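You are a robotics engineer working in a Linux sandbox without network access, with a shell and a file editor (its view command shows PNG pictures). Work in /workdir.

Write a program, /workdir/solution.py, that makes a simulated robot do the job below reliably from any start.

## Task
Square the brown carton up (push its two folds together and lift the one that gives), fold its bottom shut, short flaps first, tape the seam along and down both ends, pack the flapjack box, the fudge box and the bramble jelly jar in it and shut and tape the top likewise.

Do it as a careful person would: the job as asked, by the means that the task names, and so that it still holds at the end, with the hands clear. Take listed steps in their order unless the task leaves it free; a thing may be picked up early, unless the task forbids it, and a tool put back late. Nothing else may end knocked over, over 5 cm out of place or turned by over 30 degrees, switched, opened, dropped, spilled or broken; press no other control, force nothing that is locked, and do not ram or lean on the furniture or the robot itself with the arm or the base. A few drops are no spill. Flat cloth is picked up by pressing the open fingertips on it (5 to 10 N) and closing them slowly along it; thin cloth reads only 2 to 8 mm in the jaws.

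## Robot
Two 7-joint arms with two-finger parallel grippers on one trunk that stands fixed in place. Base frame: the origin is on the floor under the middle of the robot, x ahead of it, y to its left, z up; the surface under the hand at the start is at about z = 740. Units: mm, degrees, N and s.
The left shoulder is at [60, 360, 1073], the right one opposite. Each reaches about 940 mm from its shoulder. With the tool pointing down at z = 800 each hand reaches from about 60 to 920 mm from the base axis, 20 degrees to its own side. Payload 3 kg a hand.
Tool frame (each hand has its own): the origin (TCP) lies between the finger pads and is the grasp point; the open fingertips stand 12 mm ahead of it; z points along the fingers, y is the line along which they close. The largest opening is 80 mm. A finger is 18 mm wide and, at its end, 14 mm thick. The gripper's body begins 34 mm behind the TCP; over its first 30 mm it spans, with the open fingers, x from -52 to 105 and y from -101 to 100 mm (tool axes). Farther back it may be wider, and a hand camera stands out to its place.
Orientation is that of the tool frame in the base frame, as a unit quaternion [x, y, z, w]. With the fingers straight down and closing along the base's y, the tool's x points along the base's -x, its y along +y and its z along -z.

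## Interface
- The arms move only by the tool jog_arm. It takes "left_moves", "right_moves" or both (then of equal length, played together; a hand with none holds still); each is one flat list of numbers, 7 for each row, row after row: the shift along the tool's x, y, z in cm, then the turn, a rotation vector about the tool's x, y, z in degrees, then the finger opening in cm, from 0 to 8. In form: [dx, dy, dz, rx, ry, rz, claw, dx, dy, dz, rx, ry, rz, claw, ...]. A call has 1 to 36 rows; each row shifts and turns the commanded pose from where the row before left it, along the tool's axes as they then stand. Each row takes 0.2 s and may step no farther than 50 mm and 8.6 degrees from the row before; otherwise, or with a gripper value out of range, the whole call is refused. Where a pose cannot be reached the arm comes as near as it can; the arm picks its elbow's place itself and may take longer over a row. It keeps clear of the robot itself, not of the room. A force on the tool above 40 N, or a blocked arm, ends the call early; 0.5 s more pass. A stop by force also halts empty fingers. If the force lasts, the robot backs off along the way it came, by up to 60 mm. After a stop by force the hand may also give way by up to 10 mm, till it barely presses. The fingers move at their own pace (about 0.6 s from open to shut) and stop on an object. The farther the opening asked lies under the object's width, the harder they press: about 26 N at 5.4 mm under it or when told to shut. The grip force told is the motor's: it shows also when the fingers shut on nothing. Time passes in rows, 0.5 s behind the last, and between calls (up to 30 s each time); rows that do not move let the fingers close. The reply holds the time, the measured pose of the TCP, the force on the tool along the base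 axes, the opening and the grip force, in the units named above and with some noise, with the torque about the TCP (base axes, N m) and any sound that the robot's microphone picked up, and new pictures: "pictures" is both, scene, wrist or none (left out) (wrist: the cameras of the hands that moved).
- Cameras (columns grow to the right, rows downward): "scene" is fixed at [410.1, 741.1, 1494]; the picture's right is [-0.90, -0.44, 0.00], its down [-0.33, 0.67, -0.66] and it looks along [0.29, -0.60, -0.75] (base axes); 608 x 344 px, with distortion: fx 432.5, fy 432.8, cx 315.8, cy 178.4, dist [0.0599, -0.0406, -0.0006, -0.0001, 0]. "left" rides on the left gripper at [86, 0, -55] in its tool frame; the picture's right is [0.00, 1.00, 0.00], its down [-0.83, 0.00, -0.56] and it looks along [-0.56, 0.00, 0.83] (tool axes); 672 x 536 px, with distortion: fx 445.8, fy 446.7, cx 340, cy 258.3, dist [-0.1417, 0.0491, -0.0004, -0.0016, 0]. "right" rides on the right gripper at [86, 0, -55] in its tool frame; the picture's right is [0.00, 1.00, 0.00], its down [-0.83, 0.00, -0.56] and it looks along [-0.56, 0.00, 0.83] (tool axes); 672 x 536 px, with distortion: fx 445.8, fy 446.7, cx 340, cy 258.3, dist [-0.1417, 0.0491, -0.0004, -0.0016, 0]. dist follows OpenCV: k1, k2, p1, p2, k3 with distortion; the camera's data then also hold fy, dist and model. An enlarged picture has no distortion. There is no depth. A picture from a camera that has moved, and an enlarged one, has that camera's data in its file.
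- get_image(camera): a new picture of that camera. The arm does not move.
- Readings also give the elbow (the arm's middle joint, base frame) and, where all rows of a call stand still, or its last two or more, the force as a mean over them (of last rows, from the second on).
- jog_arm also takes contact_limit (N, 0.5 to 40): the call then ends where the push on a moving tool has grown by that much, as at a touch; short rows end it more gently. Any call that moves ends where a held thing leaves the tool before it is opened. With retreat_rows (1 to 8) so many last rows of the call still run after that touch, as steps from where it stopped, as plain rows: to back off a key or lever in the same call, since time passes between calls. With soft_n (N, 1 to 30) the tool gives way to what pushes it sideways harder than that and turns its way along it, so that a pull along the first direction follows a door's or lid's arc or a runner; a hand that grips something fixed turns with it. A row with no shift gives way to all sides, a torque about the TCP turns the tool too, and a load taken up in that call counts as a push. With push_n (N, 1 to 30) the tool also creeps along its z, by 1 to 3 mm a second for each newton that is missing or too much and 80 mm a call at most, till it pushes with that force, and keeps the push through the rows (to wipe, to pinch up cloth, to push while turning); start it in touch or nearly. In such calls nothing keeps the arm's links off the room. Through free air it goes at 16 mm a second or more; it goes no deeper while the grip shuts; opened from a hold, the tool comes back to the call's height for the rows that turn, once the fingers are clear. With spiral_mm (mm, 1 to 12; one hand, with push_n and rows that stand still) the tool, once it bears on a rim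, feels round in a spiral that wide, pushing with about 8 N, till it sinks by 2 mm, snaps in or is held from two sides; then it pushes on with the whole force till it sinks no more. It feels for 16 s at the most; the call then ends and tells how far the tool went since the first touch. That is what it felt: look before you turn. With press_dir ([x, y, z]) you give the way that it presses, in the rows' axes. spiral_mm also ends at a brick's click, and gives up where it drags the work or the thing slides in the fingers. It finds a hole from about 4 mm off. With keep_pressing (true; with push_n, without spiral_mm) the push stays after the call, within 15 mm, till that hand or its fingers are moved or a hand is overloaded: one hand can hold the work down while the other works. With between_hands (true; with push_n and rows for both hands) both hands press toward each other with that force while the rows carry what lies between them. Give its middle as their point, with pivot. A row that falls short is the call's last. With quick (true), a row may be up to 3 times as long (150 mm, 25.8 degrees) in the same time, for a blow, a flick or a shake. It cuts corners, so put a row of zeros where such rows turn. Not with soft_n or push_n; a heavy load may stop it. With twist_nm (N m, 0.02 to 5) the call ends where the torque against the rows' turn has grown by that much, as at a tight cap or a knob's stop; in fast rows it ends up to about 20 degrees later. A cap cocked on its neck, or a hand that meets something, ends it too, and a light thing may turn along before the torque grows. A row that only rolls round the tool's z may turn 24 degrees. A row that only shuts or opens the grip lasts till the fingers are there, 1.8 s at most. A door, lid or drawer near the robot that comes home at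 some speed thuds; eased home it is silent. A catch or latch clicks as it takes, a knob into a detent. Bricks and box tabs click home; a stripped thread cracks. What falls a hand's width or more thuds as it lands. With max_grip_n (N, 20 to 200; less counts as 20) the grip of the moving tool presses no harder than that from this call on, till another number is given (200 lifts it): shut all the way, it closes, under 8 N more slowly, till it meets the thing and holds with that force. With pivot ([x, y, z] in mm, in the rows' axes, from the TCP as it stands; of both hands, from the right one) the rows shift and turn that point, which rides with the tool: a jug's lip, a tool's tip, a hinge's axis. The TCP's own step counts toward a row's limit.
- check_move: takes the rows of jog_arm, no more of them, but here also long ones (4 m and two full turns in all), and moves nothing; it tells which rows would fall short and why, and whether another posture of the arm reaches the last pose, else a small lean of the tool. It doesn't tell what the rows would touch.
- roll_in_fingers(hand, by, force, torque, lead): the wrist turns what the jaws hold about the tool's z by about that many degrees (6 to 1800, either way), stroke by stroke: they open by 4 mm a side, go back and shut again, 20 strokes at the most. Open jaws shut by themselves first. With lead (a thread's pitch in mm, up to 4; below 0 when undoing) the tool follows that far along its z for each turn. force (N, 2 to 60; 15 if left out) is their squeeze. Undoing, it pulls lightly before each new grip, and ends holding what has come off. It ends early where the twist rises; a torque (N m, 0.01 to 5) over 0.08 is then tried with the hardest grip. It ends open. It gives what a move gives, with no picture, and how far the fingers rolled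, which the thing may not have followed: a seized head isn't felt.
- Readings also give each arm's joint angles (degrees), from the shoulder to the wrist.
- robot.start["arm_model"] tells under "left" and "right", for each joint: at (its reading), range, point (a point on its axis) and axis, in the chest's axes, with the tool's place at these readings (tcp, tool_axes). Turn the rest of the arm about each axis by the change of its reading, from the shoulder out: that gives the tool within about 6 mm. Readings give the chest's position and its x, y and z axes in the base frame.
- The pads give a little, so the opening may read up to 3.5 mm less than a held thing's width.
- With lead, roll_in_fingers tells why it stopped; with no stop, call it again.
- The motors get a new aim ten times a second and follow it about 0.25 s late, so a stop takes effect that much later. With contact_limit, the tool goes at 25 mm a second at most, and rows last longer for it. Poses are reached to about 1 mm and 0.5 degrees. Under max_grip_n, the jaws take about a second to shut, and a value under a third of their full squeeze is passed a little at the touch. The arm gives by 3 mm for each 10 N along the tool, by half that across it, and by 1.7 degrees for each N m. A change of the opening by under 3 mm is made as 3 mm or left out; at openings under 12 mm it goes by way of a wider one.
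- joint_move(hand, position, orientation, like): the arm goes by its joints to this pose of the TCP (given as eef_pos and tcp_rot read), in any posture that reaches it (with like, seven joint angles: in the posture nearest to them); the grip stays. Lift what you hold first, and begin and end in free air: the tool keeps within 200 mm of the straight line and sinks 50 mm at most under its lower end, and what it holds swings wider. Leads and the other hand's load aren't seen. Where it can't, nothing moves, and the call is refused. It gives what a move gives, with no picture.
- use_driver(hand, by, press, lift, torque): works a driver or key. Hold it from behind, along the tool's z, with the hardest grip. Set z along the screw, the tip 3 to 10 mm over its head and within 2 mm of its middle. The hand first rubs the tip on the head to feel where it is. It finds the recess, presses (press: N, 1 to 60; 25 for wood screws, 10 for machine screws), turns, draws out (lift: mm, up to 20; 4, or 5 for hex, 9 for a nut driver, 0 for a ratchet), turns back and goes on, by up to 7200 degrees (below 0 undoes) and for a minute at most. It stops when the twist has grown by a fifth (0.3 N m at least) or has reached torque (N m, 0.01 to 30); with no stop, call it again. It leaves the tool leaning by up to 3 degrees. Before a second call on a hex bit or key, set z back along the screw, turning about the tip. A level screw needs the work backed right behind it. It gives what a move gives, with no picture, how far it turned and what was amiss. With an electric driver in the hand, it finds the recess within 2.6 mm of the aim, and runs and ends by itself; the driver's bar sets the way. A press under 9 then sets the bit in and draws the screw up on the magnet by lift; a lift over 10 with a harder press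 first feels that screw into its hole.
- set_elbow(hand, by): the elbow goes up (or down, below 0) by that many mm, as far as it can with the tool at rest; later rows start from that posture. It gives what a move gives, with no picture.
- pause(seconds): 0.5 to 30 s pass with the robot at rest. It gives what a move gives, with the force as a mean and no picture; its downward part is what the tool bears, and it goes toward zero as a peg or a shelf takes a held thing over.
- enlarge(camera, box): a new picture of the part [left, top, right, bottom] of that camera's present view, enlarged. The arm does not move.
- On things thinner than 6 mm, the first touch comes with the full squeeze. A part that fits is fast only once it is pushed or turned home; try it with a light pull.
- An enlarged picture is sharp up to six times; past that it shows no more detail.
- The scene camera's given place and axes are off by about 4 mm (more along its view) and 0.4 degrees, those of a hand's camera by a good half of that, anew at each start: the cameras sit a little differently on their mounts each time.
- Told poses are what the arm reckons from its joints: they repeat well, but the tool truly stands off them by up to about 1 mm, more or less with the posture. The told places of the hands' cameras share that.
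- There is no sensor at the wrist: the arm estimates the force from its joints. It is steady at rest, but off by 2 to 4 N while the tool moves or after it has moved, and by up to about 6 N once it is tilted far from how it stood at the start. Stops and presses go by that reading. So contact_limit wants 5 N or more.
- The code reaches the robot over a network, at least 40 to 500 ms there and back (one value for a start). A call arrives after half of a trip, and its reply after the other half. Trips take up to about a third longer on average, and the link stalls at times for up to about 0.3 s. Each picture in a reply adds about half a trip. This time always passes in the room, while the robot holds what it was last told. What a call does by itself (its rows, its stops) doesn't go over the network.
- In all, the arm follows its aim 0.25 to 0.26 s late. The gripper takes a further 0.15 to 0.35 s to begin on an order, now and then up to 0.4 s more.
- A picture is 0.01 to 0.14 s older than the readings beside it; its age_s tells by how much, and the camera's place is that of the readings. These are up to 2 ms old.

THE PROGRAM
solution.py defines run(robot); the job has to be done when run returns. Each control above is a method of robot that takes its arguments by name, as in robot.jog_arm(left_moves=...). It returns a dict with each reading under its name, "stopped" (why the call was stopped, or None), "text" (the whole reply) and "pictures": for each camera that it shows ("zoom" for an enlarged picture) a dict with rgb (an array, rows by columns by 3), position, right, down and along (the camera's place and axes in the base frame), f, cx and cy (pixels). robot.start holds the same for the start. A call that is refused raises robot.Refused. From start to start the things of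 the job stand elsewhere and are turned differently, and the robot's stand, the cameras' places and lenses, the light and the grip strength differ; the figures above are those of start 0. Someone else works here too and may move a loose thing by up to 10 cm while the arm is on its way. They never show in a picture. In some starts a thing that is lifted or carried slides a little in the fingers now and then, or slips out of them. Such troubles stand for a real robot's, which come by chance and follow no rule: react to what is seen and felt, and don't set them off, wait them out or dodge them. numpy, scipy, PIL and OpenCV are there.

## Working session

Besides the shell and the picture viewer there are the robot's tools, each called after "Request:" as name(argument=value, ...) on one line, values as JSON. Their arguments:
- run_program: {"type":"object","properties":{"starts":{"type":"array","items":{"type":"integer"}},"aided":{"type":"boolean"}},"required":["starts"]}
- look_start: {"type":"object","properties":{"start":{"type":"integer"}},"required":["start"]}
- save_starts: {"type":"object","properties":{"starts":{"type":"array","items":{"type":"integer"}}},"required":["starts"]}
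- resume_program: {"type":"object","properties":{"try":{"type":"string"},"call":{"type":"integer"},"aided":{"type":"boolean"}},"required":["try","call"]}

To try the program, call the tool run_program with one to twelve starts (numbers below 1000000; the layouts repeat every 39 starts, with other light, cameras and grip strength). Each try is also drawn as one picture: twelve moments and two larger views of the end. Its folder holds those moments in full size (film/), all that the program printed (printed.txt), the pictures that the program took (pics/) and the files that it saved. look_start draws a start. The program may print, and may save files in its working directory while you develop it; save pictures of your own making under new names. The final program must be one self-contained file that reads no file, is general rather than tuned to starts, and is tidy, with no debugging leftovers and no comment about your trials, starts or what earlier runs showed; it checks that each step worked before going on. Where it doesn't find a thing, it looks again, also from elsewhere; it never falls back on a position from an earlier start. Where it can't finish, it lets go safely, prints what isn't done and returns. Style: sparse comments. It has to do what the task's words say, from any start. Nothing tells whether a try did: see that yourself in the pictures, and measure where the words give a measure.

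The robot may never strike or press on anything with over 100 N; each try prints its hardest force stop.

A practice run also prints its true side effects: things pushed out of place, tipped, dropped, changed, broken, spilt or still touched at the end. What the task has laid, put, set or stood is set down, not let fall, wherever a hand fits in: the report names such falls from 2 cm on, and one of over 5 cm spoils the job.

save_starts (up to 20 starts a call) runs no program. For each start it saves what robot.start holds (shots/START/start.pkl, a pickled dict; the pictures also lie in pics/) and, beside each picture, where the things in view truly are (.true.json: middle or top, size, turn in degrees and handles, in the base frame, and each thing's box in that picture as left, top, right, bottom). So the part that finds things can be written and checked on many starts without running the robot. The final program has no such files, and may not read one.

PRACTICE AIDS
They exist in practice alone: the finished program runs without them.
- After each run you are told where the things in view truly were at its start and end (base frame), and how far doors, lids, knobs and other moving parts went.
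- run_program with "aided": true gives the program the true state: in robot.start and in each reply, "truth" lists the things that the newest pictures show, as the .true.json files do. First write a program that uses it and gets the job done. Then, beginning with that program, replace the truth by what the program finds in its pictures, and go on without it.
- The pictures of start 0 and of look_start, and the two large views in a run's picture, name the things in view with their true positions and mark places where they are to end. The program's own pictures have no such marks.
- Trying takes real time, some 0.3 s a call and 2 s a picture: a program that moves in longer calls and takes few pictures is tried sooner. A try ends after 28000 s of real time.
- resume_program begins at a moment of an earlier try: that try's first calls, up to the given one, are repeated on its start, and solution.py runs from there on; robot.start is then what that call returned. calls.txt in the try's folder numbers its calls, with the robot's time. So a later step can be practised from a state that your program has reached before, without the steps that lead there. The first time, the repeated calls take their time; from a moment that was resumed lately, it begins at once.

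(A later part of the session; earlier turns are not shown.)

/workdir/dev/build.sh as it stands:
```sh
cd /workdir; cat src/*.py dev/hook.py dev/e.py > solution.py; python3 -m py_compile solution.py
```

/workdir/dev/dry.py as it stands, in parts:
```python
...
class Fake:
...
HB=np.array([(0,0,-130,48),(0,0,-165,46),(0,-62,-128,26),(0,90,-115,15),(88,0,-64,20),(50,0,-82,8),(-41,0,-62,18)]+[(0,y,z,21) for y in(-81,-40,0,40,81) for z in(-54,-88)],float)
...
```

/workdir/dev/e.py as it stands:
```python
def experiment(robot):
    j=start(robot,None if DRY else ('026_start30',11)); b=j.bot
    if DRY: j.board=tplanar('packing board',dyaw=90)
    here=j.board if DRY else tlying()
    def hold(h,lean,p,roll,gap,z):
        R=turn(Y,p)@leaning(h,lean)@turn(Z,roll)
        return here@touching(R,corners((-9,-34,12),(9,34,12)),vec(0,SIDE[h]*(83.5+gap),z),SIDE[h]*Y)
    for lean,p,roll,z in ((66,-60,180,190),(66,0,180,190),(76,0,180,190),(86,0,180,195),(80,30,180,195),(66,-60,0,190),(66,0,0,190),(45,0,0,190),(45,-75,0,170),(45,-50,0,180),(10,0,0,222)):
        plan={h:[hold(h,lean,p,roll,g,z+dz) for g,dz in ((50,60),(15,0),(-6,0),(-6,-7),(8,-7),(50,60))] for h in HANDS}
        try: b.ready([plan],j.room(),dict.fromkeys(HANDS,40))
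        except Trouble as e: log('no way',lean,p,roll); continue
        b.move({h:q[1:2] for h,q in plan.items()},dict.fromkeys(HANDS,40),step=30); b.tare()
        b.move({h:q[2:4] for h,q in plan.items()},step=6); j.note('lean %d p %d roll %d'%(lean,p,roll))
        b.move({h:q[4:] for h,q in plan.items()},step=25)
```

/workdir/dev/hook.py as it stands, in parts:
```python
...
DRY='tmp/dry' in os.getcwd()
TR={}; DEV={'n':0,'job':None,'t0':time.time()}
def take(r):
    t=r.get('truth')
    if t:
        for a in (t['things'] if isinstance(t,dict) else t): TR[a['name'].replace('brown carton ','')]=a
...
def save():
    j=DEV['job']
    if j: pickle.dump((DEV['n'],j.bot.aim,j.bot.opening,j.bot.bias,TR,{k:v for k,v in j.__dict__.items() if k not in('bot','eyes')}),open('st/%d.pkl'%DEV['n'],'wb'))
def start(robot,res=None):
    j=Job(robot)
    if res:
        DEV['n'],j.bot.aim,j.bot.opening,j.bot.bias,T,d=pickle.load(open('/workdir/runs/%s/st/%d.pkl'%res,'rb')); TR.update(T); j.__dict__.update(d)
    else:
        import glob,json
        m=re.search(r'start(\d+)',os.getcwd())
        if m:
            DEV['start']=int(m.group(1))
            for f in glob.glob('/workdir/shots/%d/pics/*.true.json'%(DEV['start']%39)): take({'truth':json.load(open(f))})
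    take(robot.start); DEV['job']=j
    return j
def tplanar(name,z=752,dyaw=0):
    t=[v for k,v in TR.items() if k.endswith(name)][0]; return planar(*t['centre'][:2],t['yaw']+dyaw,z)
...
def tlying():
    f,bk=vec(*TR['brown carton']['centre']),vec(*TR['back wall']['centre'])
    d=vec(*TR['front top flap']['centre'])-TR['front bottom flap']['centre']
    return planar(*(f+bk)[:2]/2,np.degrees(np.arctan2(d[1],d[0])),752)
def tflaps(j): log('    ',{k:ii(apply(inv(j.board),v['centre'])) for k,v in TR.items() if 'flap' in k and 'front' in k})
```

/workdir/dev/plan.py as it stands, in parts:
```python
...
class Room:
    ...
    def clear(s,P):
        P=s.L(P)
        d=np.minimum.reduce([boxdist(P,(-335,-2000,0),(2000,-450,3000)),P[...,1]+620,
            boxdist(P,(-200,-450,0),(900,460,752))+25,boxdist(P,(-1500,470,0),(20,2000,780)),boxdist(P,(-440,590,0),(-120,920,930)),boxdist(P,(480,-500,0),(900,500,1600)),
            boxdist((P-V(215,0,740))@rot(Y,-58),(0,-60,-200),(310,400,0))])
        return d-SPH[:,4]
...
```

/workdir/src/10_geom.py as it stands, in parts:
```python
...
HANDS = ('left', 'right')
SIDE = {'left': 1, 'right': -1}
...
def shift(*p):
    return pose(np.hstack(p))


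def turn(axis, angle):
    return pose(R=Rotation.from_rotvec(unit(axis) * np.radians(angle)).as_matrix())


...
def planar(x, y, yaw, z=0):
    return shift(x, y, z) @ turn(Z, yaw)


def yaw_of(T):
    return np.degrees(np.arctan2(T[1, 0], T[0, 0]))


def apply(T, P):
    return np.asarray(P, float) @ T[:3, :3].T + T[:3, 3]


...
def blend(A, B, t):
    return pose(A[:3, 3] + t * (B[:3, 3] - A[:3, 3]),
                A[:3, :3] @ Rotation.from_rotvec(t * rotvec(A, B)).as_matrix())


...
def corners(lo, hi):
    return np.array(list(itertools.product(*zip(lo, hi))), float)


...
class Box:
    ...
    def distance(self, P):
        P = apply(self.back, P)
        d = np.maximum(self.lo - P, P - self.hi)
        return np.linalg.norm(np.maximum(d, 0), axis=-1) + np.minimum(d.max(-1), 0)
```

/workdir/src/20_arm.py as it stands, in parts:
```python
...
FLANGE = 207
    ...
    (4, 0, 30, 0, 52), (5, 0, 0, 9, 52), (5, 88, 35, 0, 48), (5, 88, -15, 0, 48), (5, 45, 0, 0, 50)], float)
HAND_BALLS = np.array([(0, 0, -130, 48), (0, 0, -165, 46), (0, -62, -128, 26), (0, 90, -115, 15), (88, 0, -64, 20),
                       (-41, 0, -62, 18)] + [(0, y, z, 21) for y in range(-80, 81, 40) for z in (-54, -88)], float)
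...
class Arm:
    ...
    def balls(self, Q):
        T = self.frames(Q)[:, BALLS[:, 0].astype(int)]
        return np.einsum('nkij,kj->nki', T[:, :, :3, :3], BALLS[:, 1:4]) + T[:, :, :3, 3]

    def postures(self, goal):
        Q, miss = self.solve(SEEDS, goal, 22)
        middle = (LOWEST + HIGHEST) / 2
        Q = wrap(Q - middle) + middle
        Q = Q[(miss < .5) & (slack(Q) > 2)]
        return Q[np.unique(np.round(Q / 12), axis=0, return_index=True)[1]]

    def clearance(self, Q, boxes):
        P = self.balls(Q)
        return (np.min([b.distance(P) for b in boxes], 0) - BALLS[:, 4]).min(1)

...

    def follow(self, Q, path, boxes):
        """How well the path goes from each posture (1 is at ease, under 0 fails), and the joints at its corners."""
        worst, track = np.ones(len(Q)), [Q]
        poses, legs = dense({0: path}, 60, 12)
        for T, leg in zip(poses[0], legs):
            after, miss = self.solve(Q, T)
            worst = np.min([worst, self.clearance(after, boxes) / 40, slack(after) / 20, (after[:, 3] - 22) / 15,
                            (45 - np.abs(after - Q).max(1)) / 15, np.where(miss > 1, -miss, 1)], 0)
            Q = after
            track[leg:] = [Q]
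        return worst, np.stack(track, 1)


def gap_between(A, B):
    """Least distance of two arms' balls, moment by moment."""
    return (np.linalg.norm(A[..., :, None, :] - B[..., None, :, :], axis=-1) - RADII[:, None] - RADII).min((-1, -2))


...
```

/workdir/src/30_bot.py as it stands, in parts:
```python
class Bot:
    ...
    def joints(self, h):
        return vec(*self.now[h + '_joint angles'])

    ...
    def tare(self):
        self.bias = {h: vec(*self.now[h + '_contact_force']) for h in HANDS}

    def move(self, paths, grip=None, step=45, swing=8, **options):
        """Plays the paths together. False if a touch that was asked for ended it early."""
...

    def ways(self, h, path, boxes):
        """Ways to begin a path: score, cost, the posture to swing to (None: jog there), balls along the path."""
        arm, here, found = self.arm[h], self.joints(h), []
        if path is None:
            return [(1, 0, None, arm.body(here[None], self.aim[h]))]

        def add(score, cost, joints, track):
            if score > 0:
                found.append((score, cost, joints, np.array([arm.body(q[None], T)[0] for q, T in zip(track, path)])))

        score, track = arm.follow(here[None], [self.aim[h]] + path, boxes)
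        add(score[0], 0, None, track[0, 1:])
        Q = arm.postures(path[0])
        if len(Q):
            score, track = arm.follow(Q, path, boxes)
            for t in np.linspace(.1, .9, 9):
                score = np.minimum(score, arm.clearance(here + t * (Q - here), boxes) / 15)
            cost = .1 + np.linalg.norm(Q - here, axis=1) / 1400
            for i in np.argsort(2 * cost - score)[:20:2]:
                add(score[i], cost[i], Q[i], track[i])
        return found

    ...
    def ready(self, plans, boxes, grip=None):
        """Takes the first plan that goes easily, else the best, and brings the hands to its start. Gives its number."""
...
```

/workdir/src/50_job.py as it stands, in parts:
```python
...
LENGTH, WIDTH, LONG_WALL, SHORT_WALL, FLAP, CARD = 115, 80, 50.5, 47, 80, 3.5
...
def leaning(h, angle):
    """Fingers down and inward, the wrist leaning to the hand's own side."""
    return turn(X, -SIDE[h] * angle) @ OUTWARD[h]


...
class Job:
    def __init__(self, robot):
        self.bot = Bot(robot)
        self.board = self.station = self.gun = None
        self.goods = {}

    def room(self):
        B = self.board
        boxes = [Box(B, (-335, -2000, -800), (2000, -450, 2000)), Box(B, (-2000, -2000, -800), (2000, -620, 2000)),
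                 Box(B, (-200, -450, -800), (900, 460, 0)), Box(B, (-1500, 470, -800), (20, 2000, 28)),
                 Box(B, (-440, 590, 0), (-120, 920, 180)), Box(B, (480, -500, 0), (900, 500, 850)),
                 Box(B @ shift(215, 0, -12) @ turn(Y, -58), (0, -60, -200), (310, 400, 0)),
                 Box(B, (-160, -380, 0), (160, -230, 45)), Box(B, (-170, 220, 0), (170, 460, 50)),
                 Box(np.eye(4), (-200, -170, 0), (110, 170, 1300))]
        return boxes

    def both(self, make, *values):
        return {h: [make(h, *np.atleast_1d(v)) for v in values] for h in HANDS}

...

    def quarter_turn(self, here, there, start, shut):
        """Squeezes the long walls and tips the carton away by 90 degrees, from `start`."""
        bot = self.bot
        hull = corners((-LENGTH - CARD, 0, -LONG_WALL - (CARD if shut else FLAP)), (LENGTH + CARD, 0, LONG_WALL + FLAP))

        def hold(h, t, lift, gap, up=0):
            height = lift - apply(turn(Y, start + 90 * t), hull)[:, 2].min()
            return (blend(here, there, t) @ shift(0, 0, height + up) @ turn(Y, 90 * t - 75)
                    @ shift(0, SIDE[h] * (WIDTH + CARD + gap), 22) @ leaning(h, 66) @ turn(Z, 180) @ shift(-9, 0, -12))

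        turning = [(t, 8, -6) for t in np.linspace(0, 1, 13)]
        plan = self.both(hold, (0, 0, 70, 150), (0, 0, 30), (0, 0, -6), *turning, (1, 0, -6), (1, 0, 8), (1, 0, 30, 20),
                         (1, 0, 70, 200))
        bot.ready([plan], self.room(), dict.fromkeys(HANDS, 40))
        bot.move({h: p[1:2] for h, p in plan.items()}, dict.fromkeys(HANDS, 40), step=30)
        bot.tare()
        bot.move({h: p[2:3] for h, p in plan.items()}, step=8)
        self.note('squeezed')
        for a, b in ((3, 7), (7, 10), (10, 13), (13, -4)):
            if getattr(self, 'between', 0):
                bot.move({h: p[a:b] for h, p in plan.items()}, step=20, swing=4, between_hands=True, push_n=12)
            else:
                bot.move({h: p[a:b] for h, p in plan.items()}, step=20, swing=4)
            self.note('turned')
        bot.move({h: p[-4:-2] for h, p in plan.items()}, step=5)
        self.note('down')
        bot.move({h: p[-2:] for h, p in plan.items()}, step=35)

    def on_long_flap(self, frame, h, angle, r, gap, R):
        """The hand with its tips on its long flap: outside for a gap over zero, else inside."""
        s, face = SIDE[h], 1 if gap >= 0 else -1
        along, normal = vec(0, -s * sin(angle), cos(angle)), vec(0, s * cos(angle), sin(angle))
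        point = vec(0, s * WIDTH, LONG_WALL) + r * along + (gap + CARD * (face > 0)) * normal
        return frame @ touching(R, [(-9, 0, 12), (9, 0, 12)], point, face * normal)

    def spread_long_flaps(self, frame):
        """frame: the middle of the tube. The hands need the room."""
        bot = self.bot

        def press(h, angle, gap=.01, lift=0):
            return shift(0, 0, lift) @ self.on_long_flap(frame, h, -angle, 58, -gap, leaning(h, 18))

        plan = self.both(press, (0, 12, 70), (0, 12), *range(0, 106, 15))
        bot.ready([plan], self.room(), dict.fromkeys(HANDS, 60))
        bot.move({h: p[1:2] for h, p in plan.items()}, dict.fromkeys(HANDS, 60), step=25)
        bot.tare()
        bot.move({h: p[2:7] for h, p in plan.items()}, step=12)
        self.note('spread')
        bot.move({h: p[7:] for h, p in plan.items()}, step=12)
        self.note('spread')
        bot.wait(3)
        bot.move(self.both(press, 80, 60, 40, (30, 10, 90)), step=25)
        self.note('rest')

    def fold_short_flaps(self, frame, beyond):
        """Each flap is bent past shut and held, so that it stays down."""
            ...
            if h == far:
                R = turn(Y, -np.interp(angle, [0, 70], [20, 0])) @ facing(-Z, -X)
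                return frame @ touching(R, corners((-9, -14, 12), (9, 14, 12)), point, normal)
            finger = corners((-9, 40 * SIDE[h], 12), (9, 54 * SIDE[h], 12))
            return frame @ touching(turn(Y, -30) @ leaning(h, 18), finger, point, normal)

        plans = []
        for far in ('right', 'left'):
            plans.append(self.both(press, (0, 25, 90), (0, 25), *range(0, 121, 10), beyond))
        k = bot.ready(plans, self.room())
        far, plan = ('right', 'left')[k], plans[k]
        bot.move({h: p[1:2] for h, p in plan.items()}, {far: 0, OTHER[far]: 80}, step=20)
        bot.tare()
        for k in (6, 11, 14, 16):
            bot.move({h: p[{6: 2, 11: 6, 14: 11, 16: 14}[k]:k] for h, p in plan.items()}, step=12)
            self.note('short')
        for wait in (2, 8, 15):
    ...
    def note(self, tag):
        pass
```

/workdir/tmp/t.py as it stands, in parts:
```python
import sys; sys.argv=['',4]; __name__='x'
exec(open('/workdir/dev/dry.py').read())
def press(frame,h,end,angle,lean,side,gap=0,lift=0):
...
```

View /workdir/runs/027_start30/film.png

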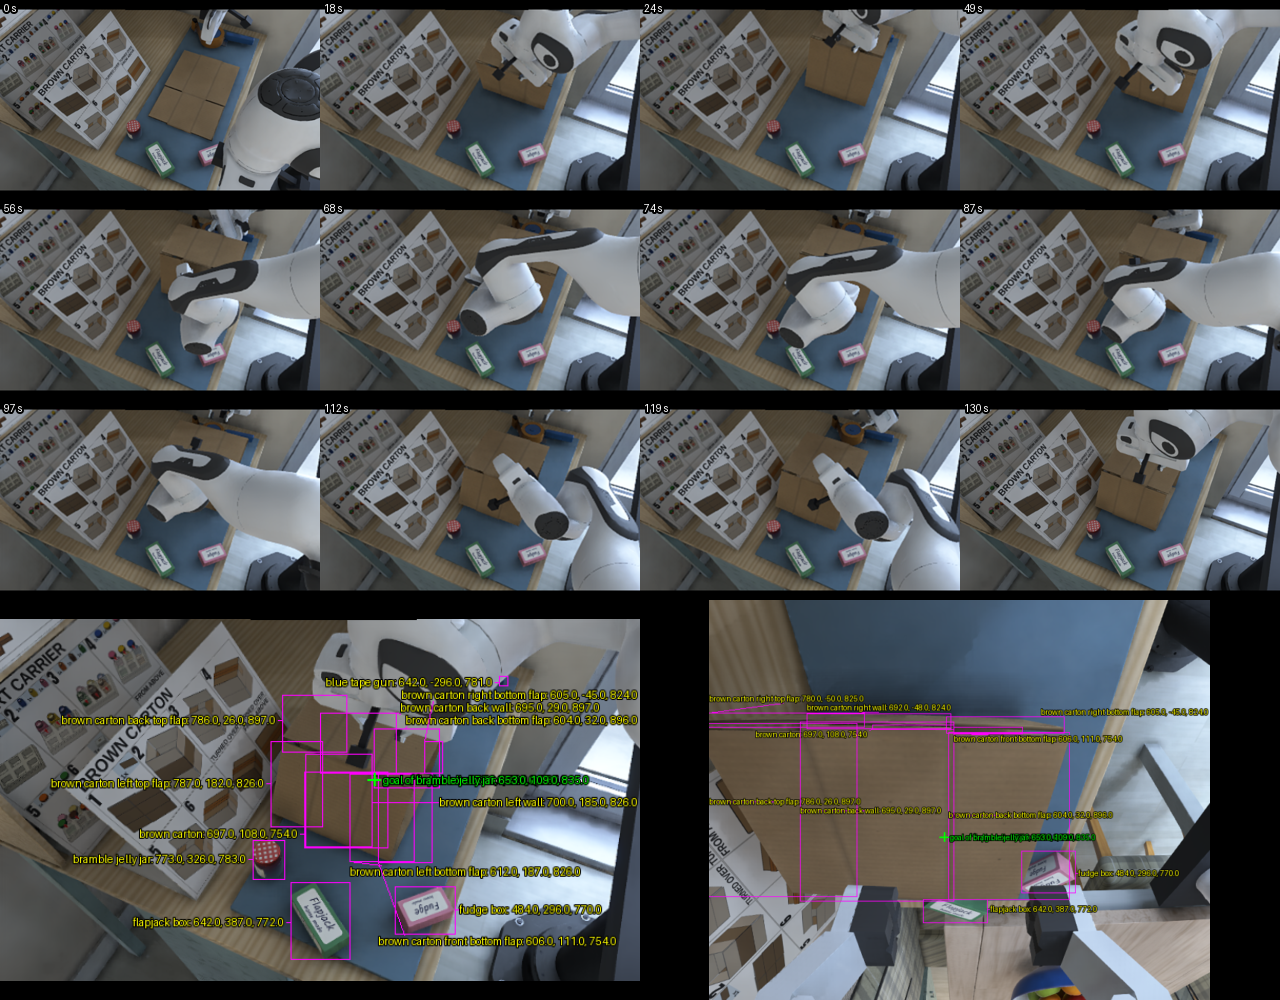

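```bash
cd /workdir && cat dev/dry.py && ls dev && cat dev/plan.py | head -80
```

```text
"""dry run: a fake robot that only follows kinematically"""
import sys,pickle,json,glob,os,numpy as np
os.makedirs('/workdir/tmp/dry',exist_ok=True); os.chdir('/workdir/tmp/dry')
exec(open('/workdir/solution.py').read())
class Fake:
    class Refused(Exception): pass
    def __init__(s,n):
        s.start=pickle.load(open(f'/workdir/shots/{n}/start.pkl','rb'))
        s.start['truth']=[t for f in glob.glob(f'/workdir/shots/{n}/pics/*.true.json') for t in json.load(open(f))['things']]
        s.q={h:vec(*s.start[h+'_joint angles']) for h in HANDS}; s.arm={h:Arm(h,vec(60,360*SIDE[h],1073)) for h in HANDS}
        s.T={h:pose(s.start[h+'_eef_pos'],Rotation.from_quat(s.start[h+'_tcp_rot']).as_matrix()) for h in HANDS}; s.t=0; s.w={h:80 for h in HANDS}; s.gap=1e3
    def reply(s):
        r={'stopped':None,'time':s.t,'pictures':{}}
        for h in HANDS:
            r[h+'_eef_pos']=s.T[h][:3,3]; r[h+'_tcp_rot']=Rotation.from_matrix(s.T[h][:3,:3]).as_quat(); r[h+'_joint angles']=s.q[h]
            r[h+'_contact_force']=[0,0,0]; r[h+'_gripper_width']=s.w[h]
        return r
    def jog_arm(s,left_moves=None,right_moves=None,**kw):
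        M={h:np.reshape(m,(-1,7)) for h,m in zip(HANDS,(left_moves,right_moves)) if m}; gap=1e3; bad=0
        for i in range(len(next(iter(M.values())))):
            for h,m in M.items():
                assert np.linalg.norm(m[i,:3])<=5 and np.linalg.norm(m[i,3:6])<=8.6
                s.T[h]=s.T[h]@pose(m[i,:3]*10,Rotation.from_rotvec(np.radians(m[i,3:6])).as_matrix()); s.w[h]=m[i,6]*10
                q,e=s.arm[h].solve(s.q[h],s.T[h]); s.q[h]=q[0]; bad=max(bad,e[0],-slack(q)[0])
            s.t+=.2
            P=[np.vstack([np.c_[s.arm[h].balls(s.q[h])[0],BALLS[:,4]],np.c_[apply(s.T[h],HB[:,:3]),HB[:,3]]]) for h in HANDS]
            gap=min(gap,(np.linalg.norm(P[0][:,None,:3]-P[1][None,:,:3],axis=-1)-P[0][:,None,3]-P[1][None,:,3]).min())
        if gap<25 or bad>1: log('  ?? call',DEV['n'],'arm gap %.0f bad %.0f'%(gap,bad))
        s.t+=.7; return s.reply()
    def joint_move(s,hand,position,orientation,like):
        s.T[hand]=pose(position,Rotation.from_quat(orientation).as_matrix()); s.q[hand]=vec(*like); s.t+=2.5; return s.reply()
    def pause(s,seconds): s.t+=seconds; return s.reply()
    def get_image(s,camera): return s.reply()
HB=np.array([(0,0,-130,48),(0,0,-165,46),(0,-62,-128,26),(0,90,-115,15),(88,0,-64,20),(50,0,-82,8),(-41,0,-62,18)]+[(0,y,z,21) for y in(-81,-40,0,40,81) for z in(-54,-88)],float)
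if __name__=='__main__':
    run(Fake(int(sys.argv[1]))); print(open('log.txt').read())
build.sh
cam.py
dry.py
e.py
e1.py
hook.py
kin.py
last.sh
lib0.py
lib1.py
montage.py
plan.py
DH=[(0,0,0),(0,0,-90),(0,316,90),(82.5,0,90),(-82.5,384,-90),(0,0,90),(88,0,90)]
SG={'left':np.array([-1,1,-1,-1,-1,-1,-1]),'right':np.array([1,1,1,-1,1,-1,1])}
OFF=np.array([0,0,0,0,0,180,0])
BASE={'left':np.array([60,360,1073.]),'right':np.array([60,-360,1073.])}
LO=np.array([-164,-99,-164,6,-164,-33,-209.]); HI=np.array([164,99,164,174,164,179,119.])
ARM=np.array([(1,0,-120,0,62),(1,0,-170,0,62),(2,0,0,-100,62),(2,0,0,-55,57),(2,82,60,0,56),(2,82,20,0,56),(3,0,0,20,56),(3,0,0,60,56),(3,-82,95,0,58),(3,-82,55,0,56),
 (4,0,0,-220,56),(4,0,50,-180,46),(4,0,80,-130,36),(4,0,85,-70,40),(4,0,82,0,52),(4,0,30,0,52),(5,0,0,9,52),(5,88,35,0,48),(5,88,-15,0,48),(5,45,0,0,50)],float)
HAND=np.array([(0,0,-130,48),(0,0,-165,46),(0,-62,-128,26),(0,90,-115,15),(88,0,-64,20),(50,0,-82,8),(-41,0,-62,18)]+[(0,y,z,21) for y in(-81,-40,0,40,81) for z in(-54,-88)],float)
SPH=np.vstack([ARM,np.c_[np.full(len(HAND),6),-HAND[:,0],-HAND[:,1],HAND[:,2]+207,HAND[:,3]]])
def chain(h,Q):
    Q=np.radians(np.atleast_2d(Q)*SG[h]+OFF); N=len(Q)
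    T=np.tile(np.eye(4),(N,1,1)); T[:,:3,3]=BASE[h]; out=np.zeros((N,7,4,4))
    for j,(a,d,al) in enumerate(DH):
        ca,sa=cos(al),sin(al); c,s=np.cos(Q[:,j]),np.sin(Q[:,j]); M=np.zeros((N,4,4))
        M[:,0,0]=c;M[:,0,1]=-s;M[:,0,3]=a;M[:,1,0]=s*ca;M[:,1,1]=c*ca;M[:,1,2]=-sa;M[:,1,3]=-d*sa
        M[:,2,0]=s*sa;M[:,2,1]=c*sa;M[:,2,2]=ca;M[:,2,3]=d*ca;M[:,3,3]=1
        T=T@M; out[:,j]=T
    return out
def jac(h,Q):
    T=chain(h,Q); p=T[:,6,:3,3]+207*T[:,6,:3,2]; R=T[:,6,:3,:3]*[-1,-1,1]
    A=T[:,:,:3,2]*SG[h][:,None]
    return np.concatenate([np.cross(A,p[:,None]-T[:,:,:3,3])/1000,A],2).transpose(0,2,1),p,R
def solve(h,Q,p,R,it=3,cap=.35):
    Q=np.array(np.atleast_2d(Q),float)
    for k in range(it+1):
        J,p0,R0=jac(h,Q)
        e=np.c_[(p-p0)/1000,Rot.from_matrix(R@R0.transpose(0,2,1)).as_rotvec()]
        if k==it: break
        d=(J.transpose(0,2,1)@np.linalg.solve(J@J.transpose(0,2,1)+2e-5*np.eye(6),e[...,None]))[...,0]
        Q+=np.degrees(d*np.minimum(1,cap/(np.abs(d).max(1,keepdims=True)+1e-9)))
    return Q,np.linalg.norm(e[:,:3],axis=1)*1000+np.degrees(np.linalg.norm(e[:,3:],axis=1))
def spheres(h,Q):
    T=chain(h,Q)[:,SPH[:,0].astype(int)]
    return np.einsum('nkij,kj->nki',T[:,:,:3,:3],SPH[:,1:4])+T[:,:,:3,3]
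def dense(path,step=30,astep=8):
    out=[path[0][:2]]
    for a,b in zip(path,path[1:]):
        rv=Rot.from_matrix(a[1].T@b[1]).as_rotvec()
        n=int(max(1,np.ceil(np.linalg.norm(b[0]-a[0])/step),np.ceil(np.degrees(np.linalg.norm(rv))/astep)))
        out+=[(a[0]+(b[0]-a[0])*i/n,a[1]@Rot.from_rotvec(rv*i/n).as_matrix()) for i in range(1,n+1)]
    return out
def boxdist(P,lo,hi):
    d=np.maximum(np.array(lo)-P,P-np.array(hi))
    return np.linalg.norm(np.maximum(d,0),axis=-1)+np.minimum(d.max(-1),0)
class Room:
    """board frame: x = v away from the robot, y = u to the left"""
    def __init__(s,c,yaw):
        s.o=V(c[0],c[1],0); s.R=rot(Z,yaw)
    def W(s,p): return s.o+np.asarray(p,float)@s.R.T
    def L(s,p): return (np.asarray(p,float)-s.o)@s.R
    def clear(s,P):
        P=s.L(P)
        d=np.minimum.reduce([boxdist(P,(-335,-2000,0),(2000,-450,3000)),P[...,1]+620,
            boxdist(P,(-200,-450,0),(900,460,752))+25,boxdist(P,(-1500,470,0),(20,2000,780)),boxdist(P,(-440,590,0),(-120,920,930)),boxdist(P,(480,-500,0),(900,500,1600)),
            boxdist((P-V(215,0,740))@rot(Y,-58),(0,-60,-200),(310,400,0))])
        return d-SPH[:,4]
def margin(Q): return np.minimum(Q-LO,HI-Q).min(-1)
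_rng=np.random.default_rng(0)
SEEDS=np.array([[a,b,c,d,0,70,0] for a in(-70,-35,0,35,70,100) for b in(-25,25,60) for c in(-90,-60,-30,0,30,60,90) for d in (100,)],float)
def postures(h,p,R):
    S=np.vstack([SEEDS+[0,0,0,0,e,0,f] for e,f in((0,-45),(80,-45),(-80,-45))])
    Q,e=solve(h,S,p,R,it=25)
    Q=(Q-(LO+HI)/2+180)%360-180+(LO+HI)/2
    Q=Q[(e<.5)&(margin(Q)>2)]
    _,i=np.unique(np.round(Q/8),axis=0,return_index=True)
    return Q[i]
def rate(h,room,Q,path,other=None):
    worst=np.full((len(Q),3),1e3); Q0=Q
    for p,R in dense(path):
        Q1,e=solve(h,Q,p,R); jump=np.abs(Q1-Q).max(1); Q=Q1
        P=spheres(h,Q); c=room.clear(P).min(1)
        if other is not None:
            c=np.minimum(c,(np.linalg.norm(P[:,:,None]-other[None,None],axis=-1)-SPH[:,4,None]-SPH[:,4]).min((1,2)))
        m=np.minimum(np.minimum(margin(Q),Q[:,3]-25),np.where(e>1,-e,1e3))
        worst=np.minimum(worst,np.c_[c,m,40-jump])
    return worst,Q
def choose(h,room,path,near=None,other=None):
    Q=postures(h,*path[0][:2])
    if not len(Q): return None,None
    w,_=rate(h,room,Q,path,other)
```

```bash
cd /workdir && python3 - <<'E'
import re
s=open('src/50_job.py').read()
a=s.index("    def quarter_turn"); b=s.index("    def on_long_flap")
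s=s[:a]+'''    def turn_plan(self, here, there, start, shut, pitch, lean=77):
        """Level fingers squeeze the long walls and tip the carton away by 90 degrees, from the tilt `start`."""
        hull = corners((-LENGTH - CARD, 0, -LONG_WALL - (CARD if shut else FLAP)), (LENGTH + CARD, 0, LONG_WALL + FLAP))
        x, z = (-30, 60) if start % 180 else (-60, 30)

        def hold(h, t, lift, gap, up=0):
            height = lift - apply(turn(Y, start + 90 * t), hull)[:, 2].min()
            return (blend(here, there, t) @ shift(0, 0, height + up) @ turn(Y, 90 * t) @ shift(x, SIDE[h] * (WIDTH + CARD + gap), z)
                    @ turn(Y, pitch) @ leaning(h, lean) @ turn(Z, 180) @ shift(-9, 0, -12))

        turning = [(t, 8, -6) for t in np.linspace(0, 1, 10)]
        return self.both(hold, (0, 0, 40, 110), (0, 0, 22), (0, 0, -6), *turning, (1, 0, -6), (1, 0, 8), (1, 0, 30, 25), (1, 0, 50, 170))

    def quarter_turn(self, here, there, start, shut):
        bot = self.bot
        plans = [self.turn_plan(here, there, start, shut, pitch) for pitch in (-65, -80, -45)]
        plan = plans[bot.ready(plans, self.room(), dict.fromkeys(HANDS, 40))]
        bot.move({h: p[1:2] for h, p in plan.items()}, dict.fromkeys(HANDS, 40), step=30)
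        bot.tare()
        bot.move({h: p[2:3] for h, p in plan.items()}, step=8)
        self.note('squeezed')
        bot.move({h: p[3:-4] for h, p in plan.items()}, step=20, swing=5)
        self.note('turned')
        bot.move({h: p[-4:-2] for h, p in plan.items()}, step=5)
        self.note('down')
        bot.move({h: p[-2:] for h, p in plan.items()}, step=35)

'''+s[b:]
open('src/50_job.py','w').write(s)
E
cat > dev/sv.py <<'E'
import sys; sys.argv=sys.argv[:1]+sys.argv[1:]
src=open('/workdir/dev/dry.py').read().replace("if __name__=='__main__':","if 0:"); exec(src)
def job(n):
    TR.clear(); r=Fake(n); j=Job(r); take(r.start)
    try: j.board=tplanar('packing board',dyaw=90)
    except Exception: j.board=None
    return j
def best(j,plan,boxes):
    out=[]
    for h in plan:
        arm=j.bot.arm[h]; Q=arm.postures(plan[h][0])
        out.append(round(float(arm.follow(Q,plan[h],boxes)[0].max()),2) if len(Q) else -9)
    return out
E
cat > tmp/s1.py <<'E'
exec(open('/workdir/dev/sv.py').read())
for n in (30,16,13,14):
    j=job(n); B=j.board; print(n,B[:2,3],yaw_of(B))
    sts=[(0,0,0),(-40,0,0),(0,20,-12)] if n!=14 else [(0,40,30),(-40,60,40),(-60,40,15),(-40,80,55)]
    for st in sts:
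        S=B@planar(*st)
        for start,shut in((90,0),(180,1),(270,1)):
            print(' ',st,start,[(p,best(j,j.turn_plan(S,S,start,shut,p),j.room())) for p in(-85,-65,-45)])
E
sh dev/build.sh; time python3 tmp/s1.py
```

```text
30 [632.  26.] 0.0
  (0, 0, 0) 90 [(-85, [1.0, 0.47]), (-65, [1.0, 0.47]), (-45, [1.0, 0.47])]
  (0, 0, 0) 180 [(-85, [1.0, 0.47]), (-65, [1.0, 0.47]), (-45, [1.0, 0.47])]
  (0, 0, 0) 270 [(-85, [0.57, 0.47]), (-65, [0.49, 0.47]), (-45, [0.31, 0.43])]
  (-40, 0, 0) 90 [(-85, [1.0, 0.47]), (-65, [1.0, 0.47]), (-45, [1.0, 0.47])]
  (-40, 0, 0) 180 [(-85, [1.0, 0.47]), (-65, [1.0, 0.47]), (-45, [1.0, 0.47])]
  (-40, 0, 0) 270 [(-85, [0.57, 0.47]), (-65, [0.49, 0.47]), (-45, [0.31, 0.43])]
  (0, 20, -12) 90 [(-85, [1.0, 0.85]), (-65, [1.0, 0.77]), (-45, [0.77, 0.69])]
  (0, 20, -12) 180 [(-85, [1.0, 0.88]), (-65, [1.0, 0.85]), (-45, [0.91, 0.8])]
  (0, 20, -12) 270 [(-85, [0.57, 0.7]), (-65, [0.49, 0.62]), (-45, [0.31, 0.43])]
16 [731.   2.] 0.0
  (0, 0, 0) 90 [(-85, [1.0, 0.47]), (-65, [1.0, 0.47]), (-45, [0.38, 0.37])]
  (0, 0, 0) 180 [(-85, [1.0, 0.47]), (-65, [1.0, 0.47]), (-45, [0.53, 0.47])]
  (0, 0, 0) 270 [(-85, [0.36, 0.47]), (-65, [0.17, 0.47]), (-45, [-0.15, 0.43])]
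  (-40, 0, 0) 90 [(-85, [1.0, 0.47]), (-65, [1.0, 0.47]), (-45, [0.67, 0.47])]
  (-40, 0, 0) 180 [(-85, [1.0, 0.47]), (-65, [1.0, 0.47]), (-45, [0.76, 0.47])]
  (-40, 0, 0) 270 [(-85, [0.57, 0.47]), (-65, [0.49, 0.47]), (-45, [0.3, 0.43])]
  (0, 20, -12) 90 [(-85, [-3.18, 0.85]), (-65, [-21.85, 0.77]), (-45, [-37.13, 0.69])]
  (0, 20, -12) 180 [(-85, [1.0, 1.0]), (-65, [1.0, 0.92]), (-45, [-2.37, 0.79])]
  (0, 20, -12) 270 [(-85, [-21.43, 0.7]), (-65, [-35.09, 0.62]), (-45, [-50.94, 0.43])]
13 [679.  51.] 0.0
  (0, 0, 0) 90 [(-85, [1.0, 0.47]), (-65, [1.0, 0.47]), (-45, [0.78, 0.47])]
  (0, 0, 0) 180 [(-85, [1.0, 0.47]), (-65, [1.0, 0.47]), (-45, [0.87, 0.47])]
  (0, 0, 0) 270 [(-85, [0.57, 0.47]), (-65, [0.49, 0.47]), (-45, [0.31, 0.43])]
  (-40, 0, 0) 90 [(-85, [1.0, 0.47]), (-65, [1.0, 0.47]), (-45, [1.0, 0.47])]
  (-40, 0, 0) 180 [(-85, [1.0, 0.47]), (-65, [1.0, 0.47]), (-45, [1.0, 0.47])]
  (-40, 0, 0) 270 [(-85, [0.57, 0.47]), (-65, [0.49, 0.47]), (-45, [0.31, 0.43])]
  (0, 20, -12) 90 [(-85, [1.0, 0.85]), (-65, [1.0, 0.77]), (-45, [0.3, 0.69])]
  (0, 20, -12) 180 [(-85, [1.0, 0.86]), (-65, [1.0, 0.92]), (-45, [0.56, 0.77])]
  (0, 20, -12) 270 [(-85, [0.48, 0.7]), (-65, [0.27, 0.62]), (-45, [-0.17, 0.43])]
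14 [ 518. -435.] -45.00000000000001
  (0, 40, 30) 90 [(-85, [-10.16, 1.0]), (-65, [-23.64, 1.0]), (-45, [-35.77, 1.0])]
  (0, 40, 30) 180 [(-85, [1.0, 1.0]), (-65, [1.0, 1.0]), (-45, [-0.03, 1.0])]
  (0, 40, 30) 270 [(-85, [-34.23, 1.0]), (-65, [-40.76, 1.0]), (-45, [-54.37, 1.0])]
  (-40, 60, 40) 90 [(-85, [1.0, 1.0]), (-65, [1.0, 1.0]), (-45, [0.58, 1.0])]
  (-40, 60, 40) 180 [(-85, [1.0, 1.0]), (-65, [1.0, 1.0]), (-45, [0.64, 1.0])]
  (-40, 60, 40) 270 [(-85, [0.57, 1.0]), (-65, [0.49, 1.0]), (-45, [0.31, 0.84])]
  (-60, 40, 15) 90 [(-85, [-25.56, 0.74]), (-65, [-37.74, 0.76]), (-45, [-50.58, 0.81])]
  (-60, 40, 15) 180 [(-85, [1.0, 0.52]), (-65, [-2.01, 0.53]), (-45, [-20.74, 0.59])]
  (-60, 40, 15) 270 [(-85, [-38.83, 0.7]), (-65, [-52.35, 0.63]), (-45, [-65.62, 0.45])]
  (-40, 80, 55) 90 [(-85, [0.5, 0.42]), (-65, [0.59, 0.12]), (-45, [0.8, -0.17])]
  (-40, 80, 55) 180 [(-85, [0.29, 1.0]), (-65, [0.38, 0.81]), (-45, [0.57, 0.48])]
  (-40, 80, 55) 270 [(-85, [0.51, -0.58]), (-65, [0.59, -0.89]), (-45, [0.73, -1.19])]
real	0m30.147s
user	0m29.983s
sys	0m0.128s
```

```bash
cd /workdir && cat > dev/e.py <<'E'
def experiment(robot):
    j=start(robot,None if DRY else ('026_start30',11)); b=j.bot
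    if DRY: j.board=tplanar('packing board',dyaw=90)
    here=j.board if DRY else tlying()
    j.station=j.board@shift(-20,10,0)
    j.quarter_turn(here,j.station,90,False); j.note('stood'); tflaps(j)
    if not DRY and TR['brown carton']['centre'][2]<752+125: return
    frame=j.station@shift(0,0,LONG_WALL+FLAP)
    j.spread_long_flaps(frame); tflaps(j)
    j.fold_short_flaps(frame,130); tflaps(j)
E
sh dev/build.sh; python3 dev/dry.py 30 | cut -c1-150
```

```text
    ready 0 [0.72] [None, array([ 47.,  15., -40., 128., 107.,  81., -24.])]
4 9s squeezed l e(0,0,0) F(0,0,0) r e(0,0,0) F(0,0,0) | br(0,100,2) ba(0,-60,11) -90.0 0 lw=2
5 14s turned l e(0,0,0) F(0,0,0) r e(0,0,0) F(0,0,0) | br(0,100,2) ba(0,-60,11) -90.0 0 lw=2
6 16s down l e(0,0,0) F(0,0,0) r e(0,0,0) F(0,0,0) | br(0,100,2) ba(0,-60,11) -90.0 0 lw=2
7 18s stood l e(0,0,0) F(0,0,0) r e(0,0,0) F(0,0,0) | br(0,100,2) ba(0,-60,11) -90.0 0 lw=2
     {'front bottom flap': '(-91,100,2)', 'front top flap': '(91,100,2)'}
    ready 0 [1.0] [array([  7.,   8.,  15., 111.,  18.,  56., -78.]), array([ 35.,  13.,  -8., 105.,  21.,  56., -74.])]
11 26s spread l e(0,0,0) F(0,0,0) r e(0,0,0) F(0,0,0) | br(0,100,2) ba(0,-60,11) -90.0 0 lw=2
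12 28s spread l e(0,0,0) F(0,0,0) r e(0,0,0) F(0,0,0) | br(0,100,2) ba(0,-60,11) -90.0 0 lw=2
14 34s rest l e(0,0,0) F(0,0,0) r e(0,0,0) F(0,0,0) | br(0,100,2) ba(0,-60,11) -90.0 0 lw=2
     {'front bottom flap': '(-91,100,2)', 'front top flap': '(91,100,2)'}
    ready 0 [0.65] [array([-68.,  56., 116., 149., -84.,  54.,   3.]), None]
  ?? call 18 arm gap 23 bad 0
18 43s short l e(0,0,0) F(0,0,0) r e(0,0,0) F(0,0,0) | br(0,100,2) ba(0,-60,11) -90.0 0 lw=2
  ?? call 19 arm gap 25 bad 0
19 45s short l e(0,0,0) F(0,0,0) r e(0,0,0) F(0,0,0) | br(0,100,2) ba(0,-60,11) -90.0 0 lw=2
20 46s short l e(0,0,0) F(0,0,0) r e(0,0,0) F(0,0,0) | br(0,100,2) ba(0,-60,11) -90.0 0 lw=2
21 47s short l e(0,0,0) F(0,0,0) r e(0,0,0) F(0,0,0) | br(0,100,2) ba(0,-60,11) -90.0 0 lw=2
22 49s held l e(0,0,0) F(0,0,0) r e(0,0,0) F(0,0,0) | br(0,100,2) ba(0,-60,11) -90.0 0 lw=2
23 51s rest l e(0,0,0) F(0,0,0) r e(0,0,0) F(0,0,0) | br(0,100,2) ba(0,-60,11) -90.0 0 lw=2
25 60s held l e(0,0,0) F(0,0,0) r e(0,0,0) F(0,0,0) | br(0,100,2) ba(0,-60,11) -90.0 0 lw=2
26 62s rest l e(0,0,0) F(0,0,0) r e(0,0,0) F(0,0,0) | br(0,100,2) ba(0,-60,11) -90.0 0 lw=2
28 78s held l e(0,0,0) F(0,0,0) r e(0,0,0) F(0,0,0) | br(0,100,2) ba(0,-60,11) -90.0 0 lw=2
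29 80s rest l e(0,0,0) F(0,0,0) r e(0,0,0) F(0,0,0) | br(0,100,2) ba(0,-60,11) -90.0 0 lw=2
     {'front bottom flap': '(-91,100,2)', 'front top flap': '(91,100,2)'}
end call 30 real 3 s
```

```bash
cd /workdir && python3 - <<'E'
s=open('src/20_arm.py').read()
a=s.index("HAND_BALLS ="); b=s.index("SEEDS =")
s=s[:a]+'''HAND_BALLS = [(0, 0, -130, 48), (0, 0, -165, 46), (0, -62, -128, 26), (0, 90, -115, 15), (88, 0, -64, 20), (-41, 0, -62, 18)]
HAND_BALLS += [(0, y, z, 21) for y in range(-80, 81, 40) for z in (-54, -88)] + [(0, y, -3, 15) for y in (-45, 0, 45)]
ABOVE_HAND = len(BALLS)
BALLS = np.vstack([BALLS] + [(6, -x, -y, z + FLANGE, r) for x, y, z, r in HAND_BALLS])
RADII = BALLS[:, 4]
'''+s[b:]
a=s.index("    def clearance"); b=s.index("    def follow")
s=s[:a]+'''    def clearance(self, Q, boxes, count=None):
        P = self.balls(Q)[:, :count]
        return (np.min([b.distance(P) for b in boxes], 0) - RADII[:count]).min(1)

'''+s[b:]
s=s.replace("def follow(self, Q, path, boxes):","def follow(self, Q, path, boxes, count=ABOVE_HAND):").replace("self.clearance(after, boxes) / 40","self.clearance(after, boxes, count) / 30")
s=s.replace('''    """Least distance of two arms' balls, moment by moment."""
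    return (np.linalg.norm(A[..., :, None, :] - B[..., None, :, :], axis=-1) - RADII[:, None] - RADII).min((-1, -2))''','''    """Least distance of two arms' balls, the fingers left out, moment by moment."""
    return (np.linalg.norm(A[..., :-3, None, :] - B[..., None, :-3, :], axis=-1) - RADII[:-3, None] - RADII[:-3]).min((-1, -2))''')
open('src/20_arm.py','w').write(s)
s=open('src/30_bot.py').read()
a=s.index("    def ways"); b=s.index("    def choose")
s=s[:a]+'''    def ways(self, h, path, boxes):
        """Ways to begin a path: score, cost, the posture to swing to (None: jog there), balls along the path."""
        arm, here, found = self.arm[h], self.joints(h), []
        if path is None:
            return [(1, 0, None, arm.balls(here))]
        first, track = arm.follow(here[None], [self.aim[h], path[0]], boxes, None)
        if first[0] > 0:
            score, track = arm.follow(track[:, -1], path, boxes)
            found.append((min(score[0], 2 * first[0]), 0, None, arm.balls(track[0])))
        Q = arm.postures(path[0])
        if len(Q):
            score, track = arm.follow(Q, path, boxes)
            for t in np.linspace(.08, 1, 13):
                score = np.minimum(score, arm.clearance(here + t * (Q - here), boxes) / 20)
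            cost = .1 + np.linalg.norm(Q - here, axis=1) / 1400
            found += [(score[i], cost[i], Q[i], arm.balls(track[i])) for i in np.argsort(2 * cost - score)[:20:2]]
        return [way for way in found if way[0] > 0]

'''+s[b:]
open('src/30_bot.py','w').write(s)
s=open('src/50_job.py').read()
s=s.replace("        self.goods = {}\n","        self.goods, self.carton = {}, []\n").replace("        return boxes\n","        return boxes + self.carton\n")
s=s.replace("""    def both(self""","""    def carton_is(self, frame, length, height):
        self.carton = [Box(frame, (-length, -WIDTH - CARD, 0), (length, WIDTH + CARD, height))]

    def both(self""")
s=s.replace("(0, 0, 40, 110)","(0, 0, 50, 150)").replace("(0, 12, 70)","(0, 12, 110)").replace("(0, 25, 90)","(0, 25, 120)")
open('src/50_job.py','w').write(s)
s=open('dev/dry.py').read()
s=s.replace("P=[np.vstack([np.c_[s.arm[h].balls(s.q[h])[0],BALLS[:,4]],np.c_[apply(s.T[h],HB[:,:3]),HB[:,3]]]) for h in HANDS]","P=[np.c_[s.arm[h].balls(s.q[h])[0],RADII][:-3] for h in HANDS]").replace("gap<25","gap<15")
open('dev/dry.py','w').write(s)
E
cat > dev/e.py <<'E'
def experiment(robot):
    j=start(robot,None if DRY else ('026_start30',11)); b=j.bot
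    if DRY: j.board=tplanar('packing board',dyaw=90)
    here=j.board if DRY else tlying()
    j.station=j.board@shift(-20,10,0)
    j.carton_is(here,131,237)
    j.quarter_turn(here,j.station,90,False); j.note('stood'); tflaps(j)
    j.carton_is(j.station,119,261)
    if not DRY and TR['brown carton']['centre'][2]<752+125: return
    frame=j.station@shift(0,0,LONG_WALL+FLAP)
    j.spread_long_flaps(frame); tflaps(j)
    j.fold_short_flaps(frame,130); tflaps(j)
E
sed -i "s/j.__dict__.update(d)/j.__dict__.update(d)/; s/if k not in('bot','eyes')/if k not in('bot','eyes','carton')/" dev/hook.py
sh dev/build.sh; python3 dev/dry.py 30 | cut -c1-150 | grep -v "e(0"
```

```text
    ready 0 [0.63] [None, array([-132.,  -10.,  137.,  128.,  103.,   78.,  -21.])]
     {'front bottom flap': '(-91,100,2)', 'front top flap': '(91,100,2)'}
    ready 0 [0.76] [array([  8.,   6.,  13., 108.,  18.,  61., -76.]), array([ 22.,  11.,   6., 101.,  17.,  61., -70.])]
     {'front bottom flap': '(-91,100,2)', 'front top flap': '(91,100,2)'}
    ready 0 [0.64] [array([109., -55., -60., 147., -78.,  54.,  -1.]), None]
     {'front bottom flap': '(-91,100,2)', 'front top flap': '(91,100,2)'}
end call 30 real 2 s
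```

Request:
resume_program(try="026_start30", call=11, aided=true)

```text
start 30: the program ran to its end; ended at 141 s after 30 calls; force stops 0; side effects: none; picture: runs/028_start30/film.png
truly, at the start (base frame, mm): brown carton middle [632.0, 126.0, 754.0], turned -90.0 degrees; flapjack box middle [642.0, 387.0, 772.0], turned 146.0 degrees; brown carton inside top [587.0, 126.0, 835.0], turned -90.0 degrees; fudge box middle [484.0, 296.0, 770.0], turned 45.0 degrees; bramble jelly jar middle [773.0, 326.0, 783.0], turned 125.0 degrees; brown carton back wall middle [632.0, -34.0, 763.0], turned to 178.0 degrees (shut 90.0, open 0.0); brown carton back bottom flap middle [541.0, -34.0, 763.0], turned to 0.0 degrees (shut 90.0, open 0.0); brown carton back top flap middle [723.0, -34.0, 763.0], turned to 0.0 degrees (shut 90.0, open 0.0); packing board middle [632.0, 26.0, 746.0], turned -90.0 degrees; brown carton front bottom flap middle [541.0, 126.0, 754.0], turned to 0.0 degrees (shut 90.0, open 0.0); brown carton left wall middle [632.0, 161.0, 760.0], turned to 2.0 degrees (shut 90.0, open 0.0); brown carton front top flap middle [723.0, 126.0, 754.0], turned to 0.0 degrees (shut 90.0, open 0.0); brown carton left bottom flap middle [545.0, 161.0, 760.0], turned to 0.0 degrees (shut 90.0, open 0.0); brown carton left top flap middle [719.0, 161.0, 760.0], turned to 0.0 degrees (shut 90.0, open 0.0); blue tape gun middle [636.0, -277.0, 781.0], turned 5.0 degrees; apple middle [398.0, 754.0, 827.0], turned -160.0 degrees
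truly, at the end (base frame, mm): brown carton middle [612.0, 117.0, 883.0], turned -180.0 degrees; flapjack box middle [642.0, 387.0, 772.0], turned 146.0 degrees; brown carton inside top [612.0, 35.0, 928.0], turned -180.0 degrees; fudge box middle [484.0, 296.0, 770.0], turned 45.0 degrees; bramble jelly jar middle [773.0, 326.0, 783.0], turned 125.0 degrees; brown carton right bottom flap middle [534.0, 34.0, 941.0], turned to 74.4 degrees (shut 90.0, open 0.0); brown carton left bottom flap middle [689.0, 35.0, 942.0], turned to 73.5 degrees (shut 90.0, open 0.0); brown carton right wall middle [495.0, 35.0, 883.0], turned to 89.2 degrees (shut 90.0, open 0.0); brown carton front bottom flap middle [612.0, 152.0, 954.0], turned to -60.0 degrees (shut 90.0, open 0.0); brown carton back bottom flap middle [610.0, -82.0, 954.0], turned to -60.2 degrees (shut 90.0, open 0.0); brown carton left wall middle [728.0, 35.0, 883.0], turned to 89.2 degrees (shut 90.0, open 0.0); brown carton back wall middle [610.0, -47.0, 883.0], turned to 90.8 degrees (shut 90.0, open 0.0); brown carton right top flap middle [495.0, 35.0, 796.0], turned to 0.2 degrees (shut 90.0, open 0.0); brown carton left top flap middle [728.0, 35.0, 796.0], turned to 0.0 degrees (shut 90.0, open 0.0); brown carton front top flap middle [612.0, 116.0, 792.0], turned to 0.7 degrees (shut 90.0, open 0.0); brown carton back top flap middle [610.0, -47.0, 792.0], turned to 0.4 degrees (shut 90.0, open 0.0)
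truly, parts that move: brown carton back wall turns from 90 (shut) to 0 (open) degrees: 178 at the start, 89.8 to 178 on the way, 90.8 at the end; brown carton back bottom flap turns from 90 (shut) to 0 (open) degrees: 0 at the start, -106.3 to 0 on the way, -60.2 at the end; brown carton back top flap turns from 90 (shut) to 0 (open) degrees: 0 at the start, -0.1 to 0.6 on the way, 0.4 at the end; brown carton front bottom flap turns from 90 (shut) to 0 (open) degrees: 0 at the start, -105.8 to 0 on the way, -60 at the end; brown carton left wall turns from 90 (shut) to 0 (open) degrees: 2 at the start, 2 to 90.2 on the way, 89.2 at the end; brown carton front top flap turns from 90 (shut) to 0 (open) degrees: 0 at the start, 0 to 1 on the way, 0.7 at the end; brown carton left bottom flap turns from 90 (shut) to 0 (open) degrees: 0 at the start, 0 to 122.5 on the way, 73.5 at the end; brown carton left top flap turns from 90 (shut) to 0 (open) degrees: 0 at the start, 0 to 0 on the way, 0 at the end
```

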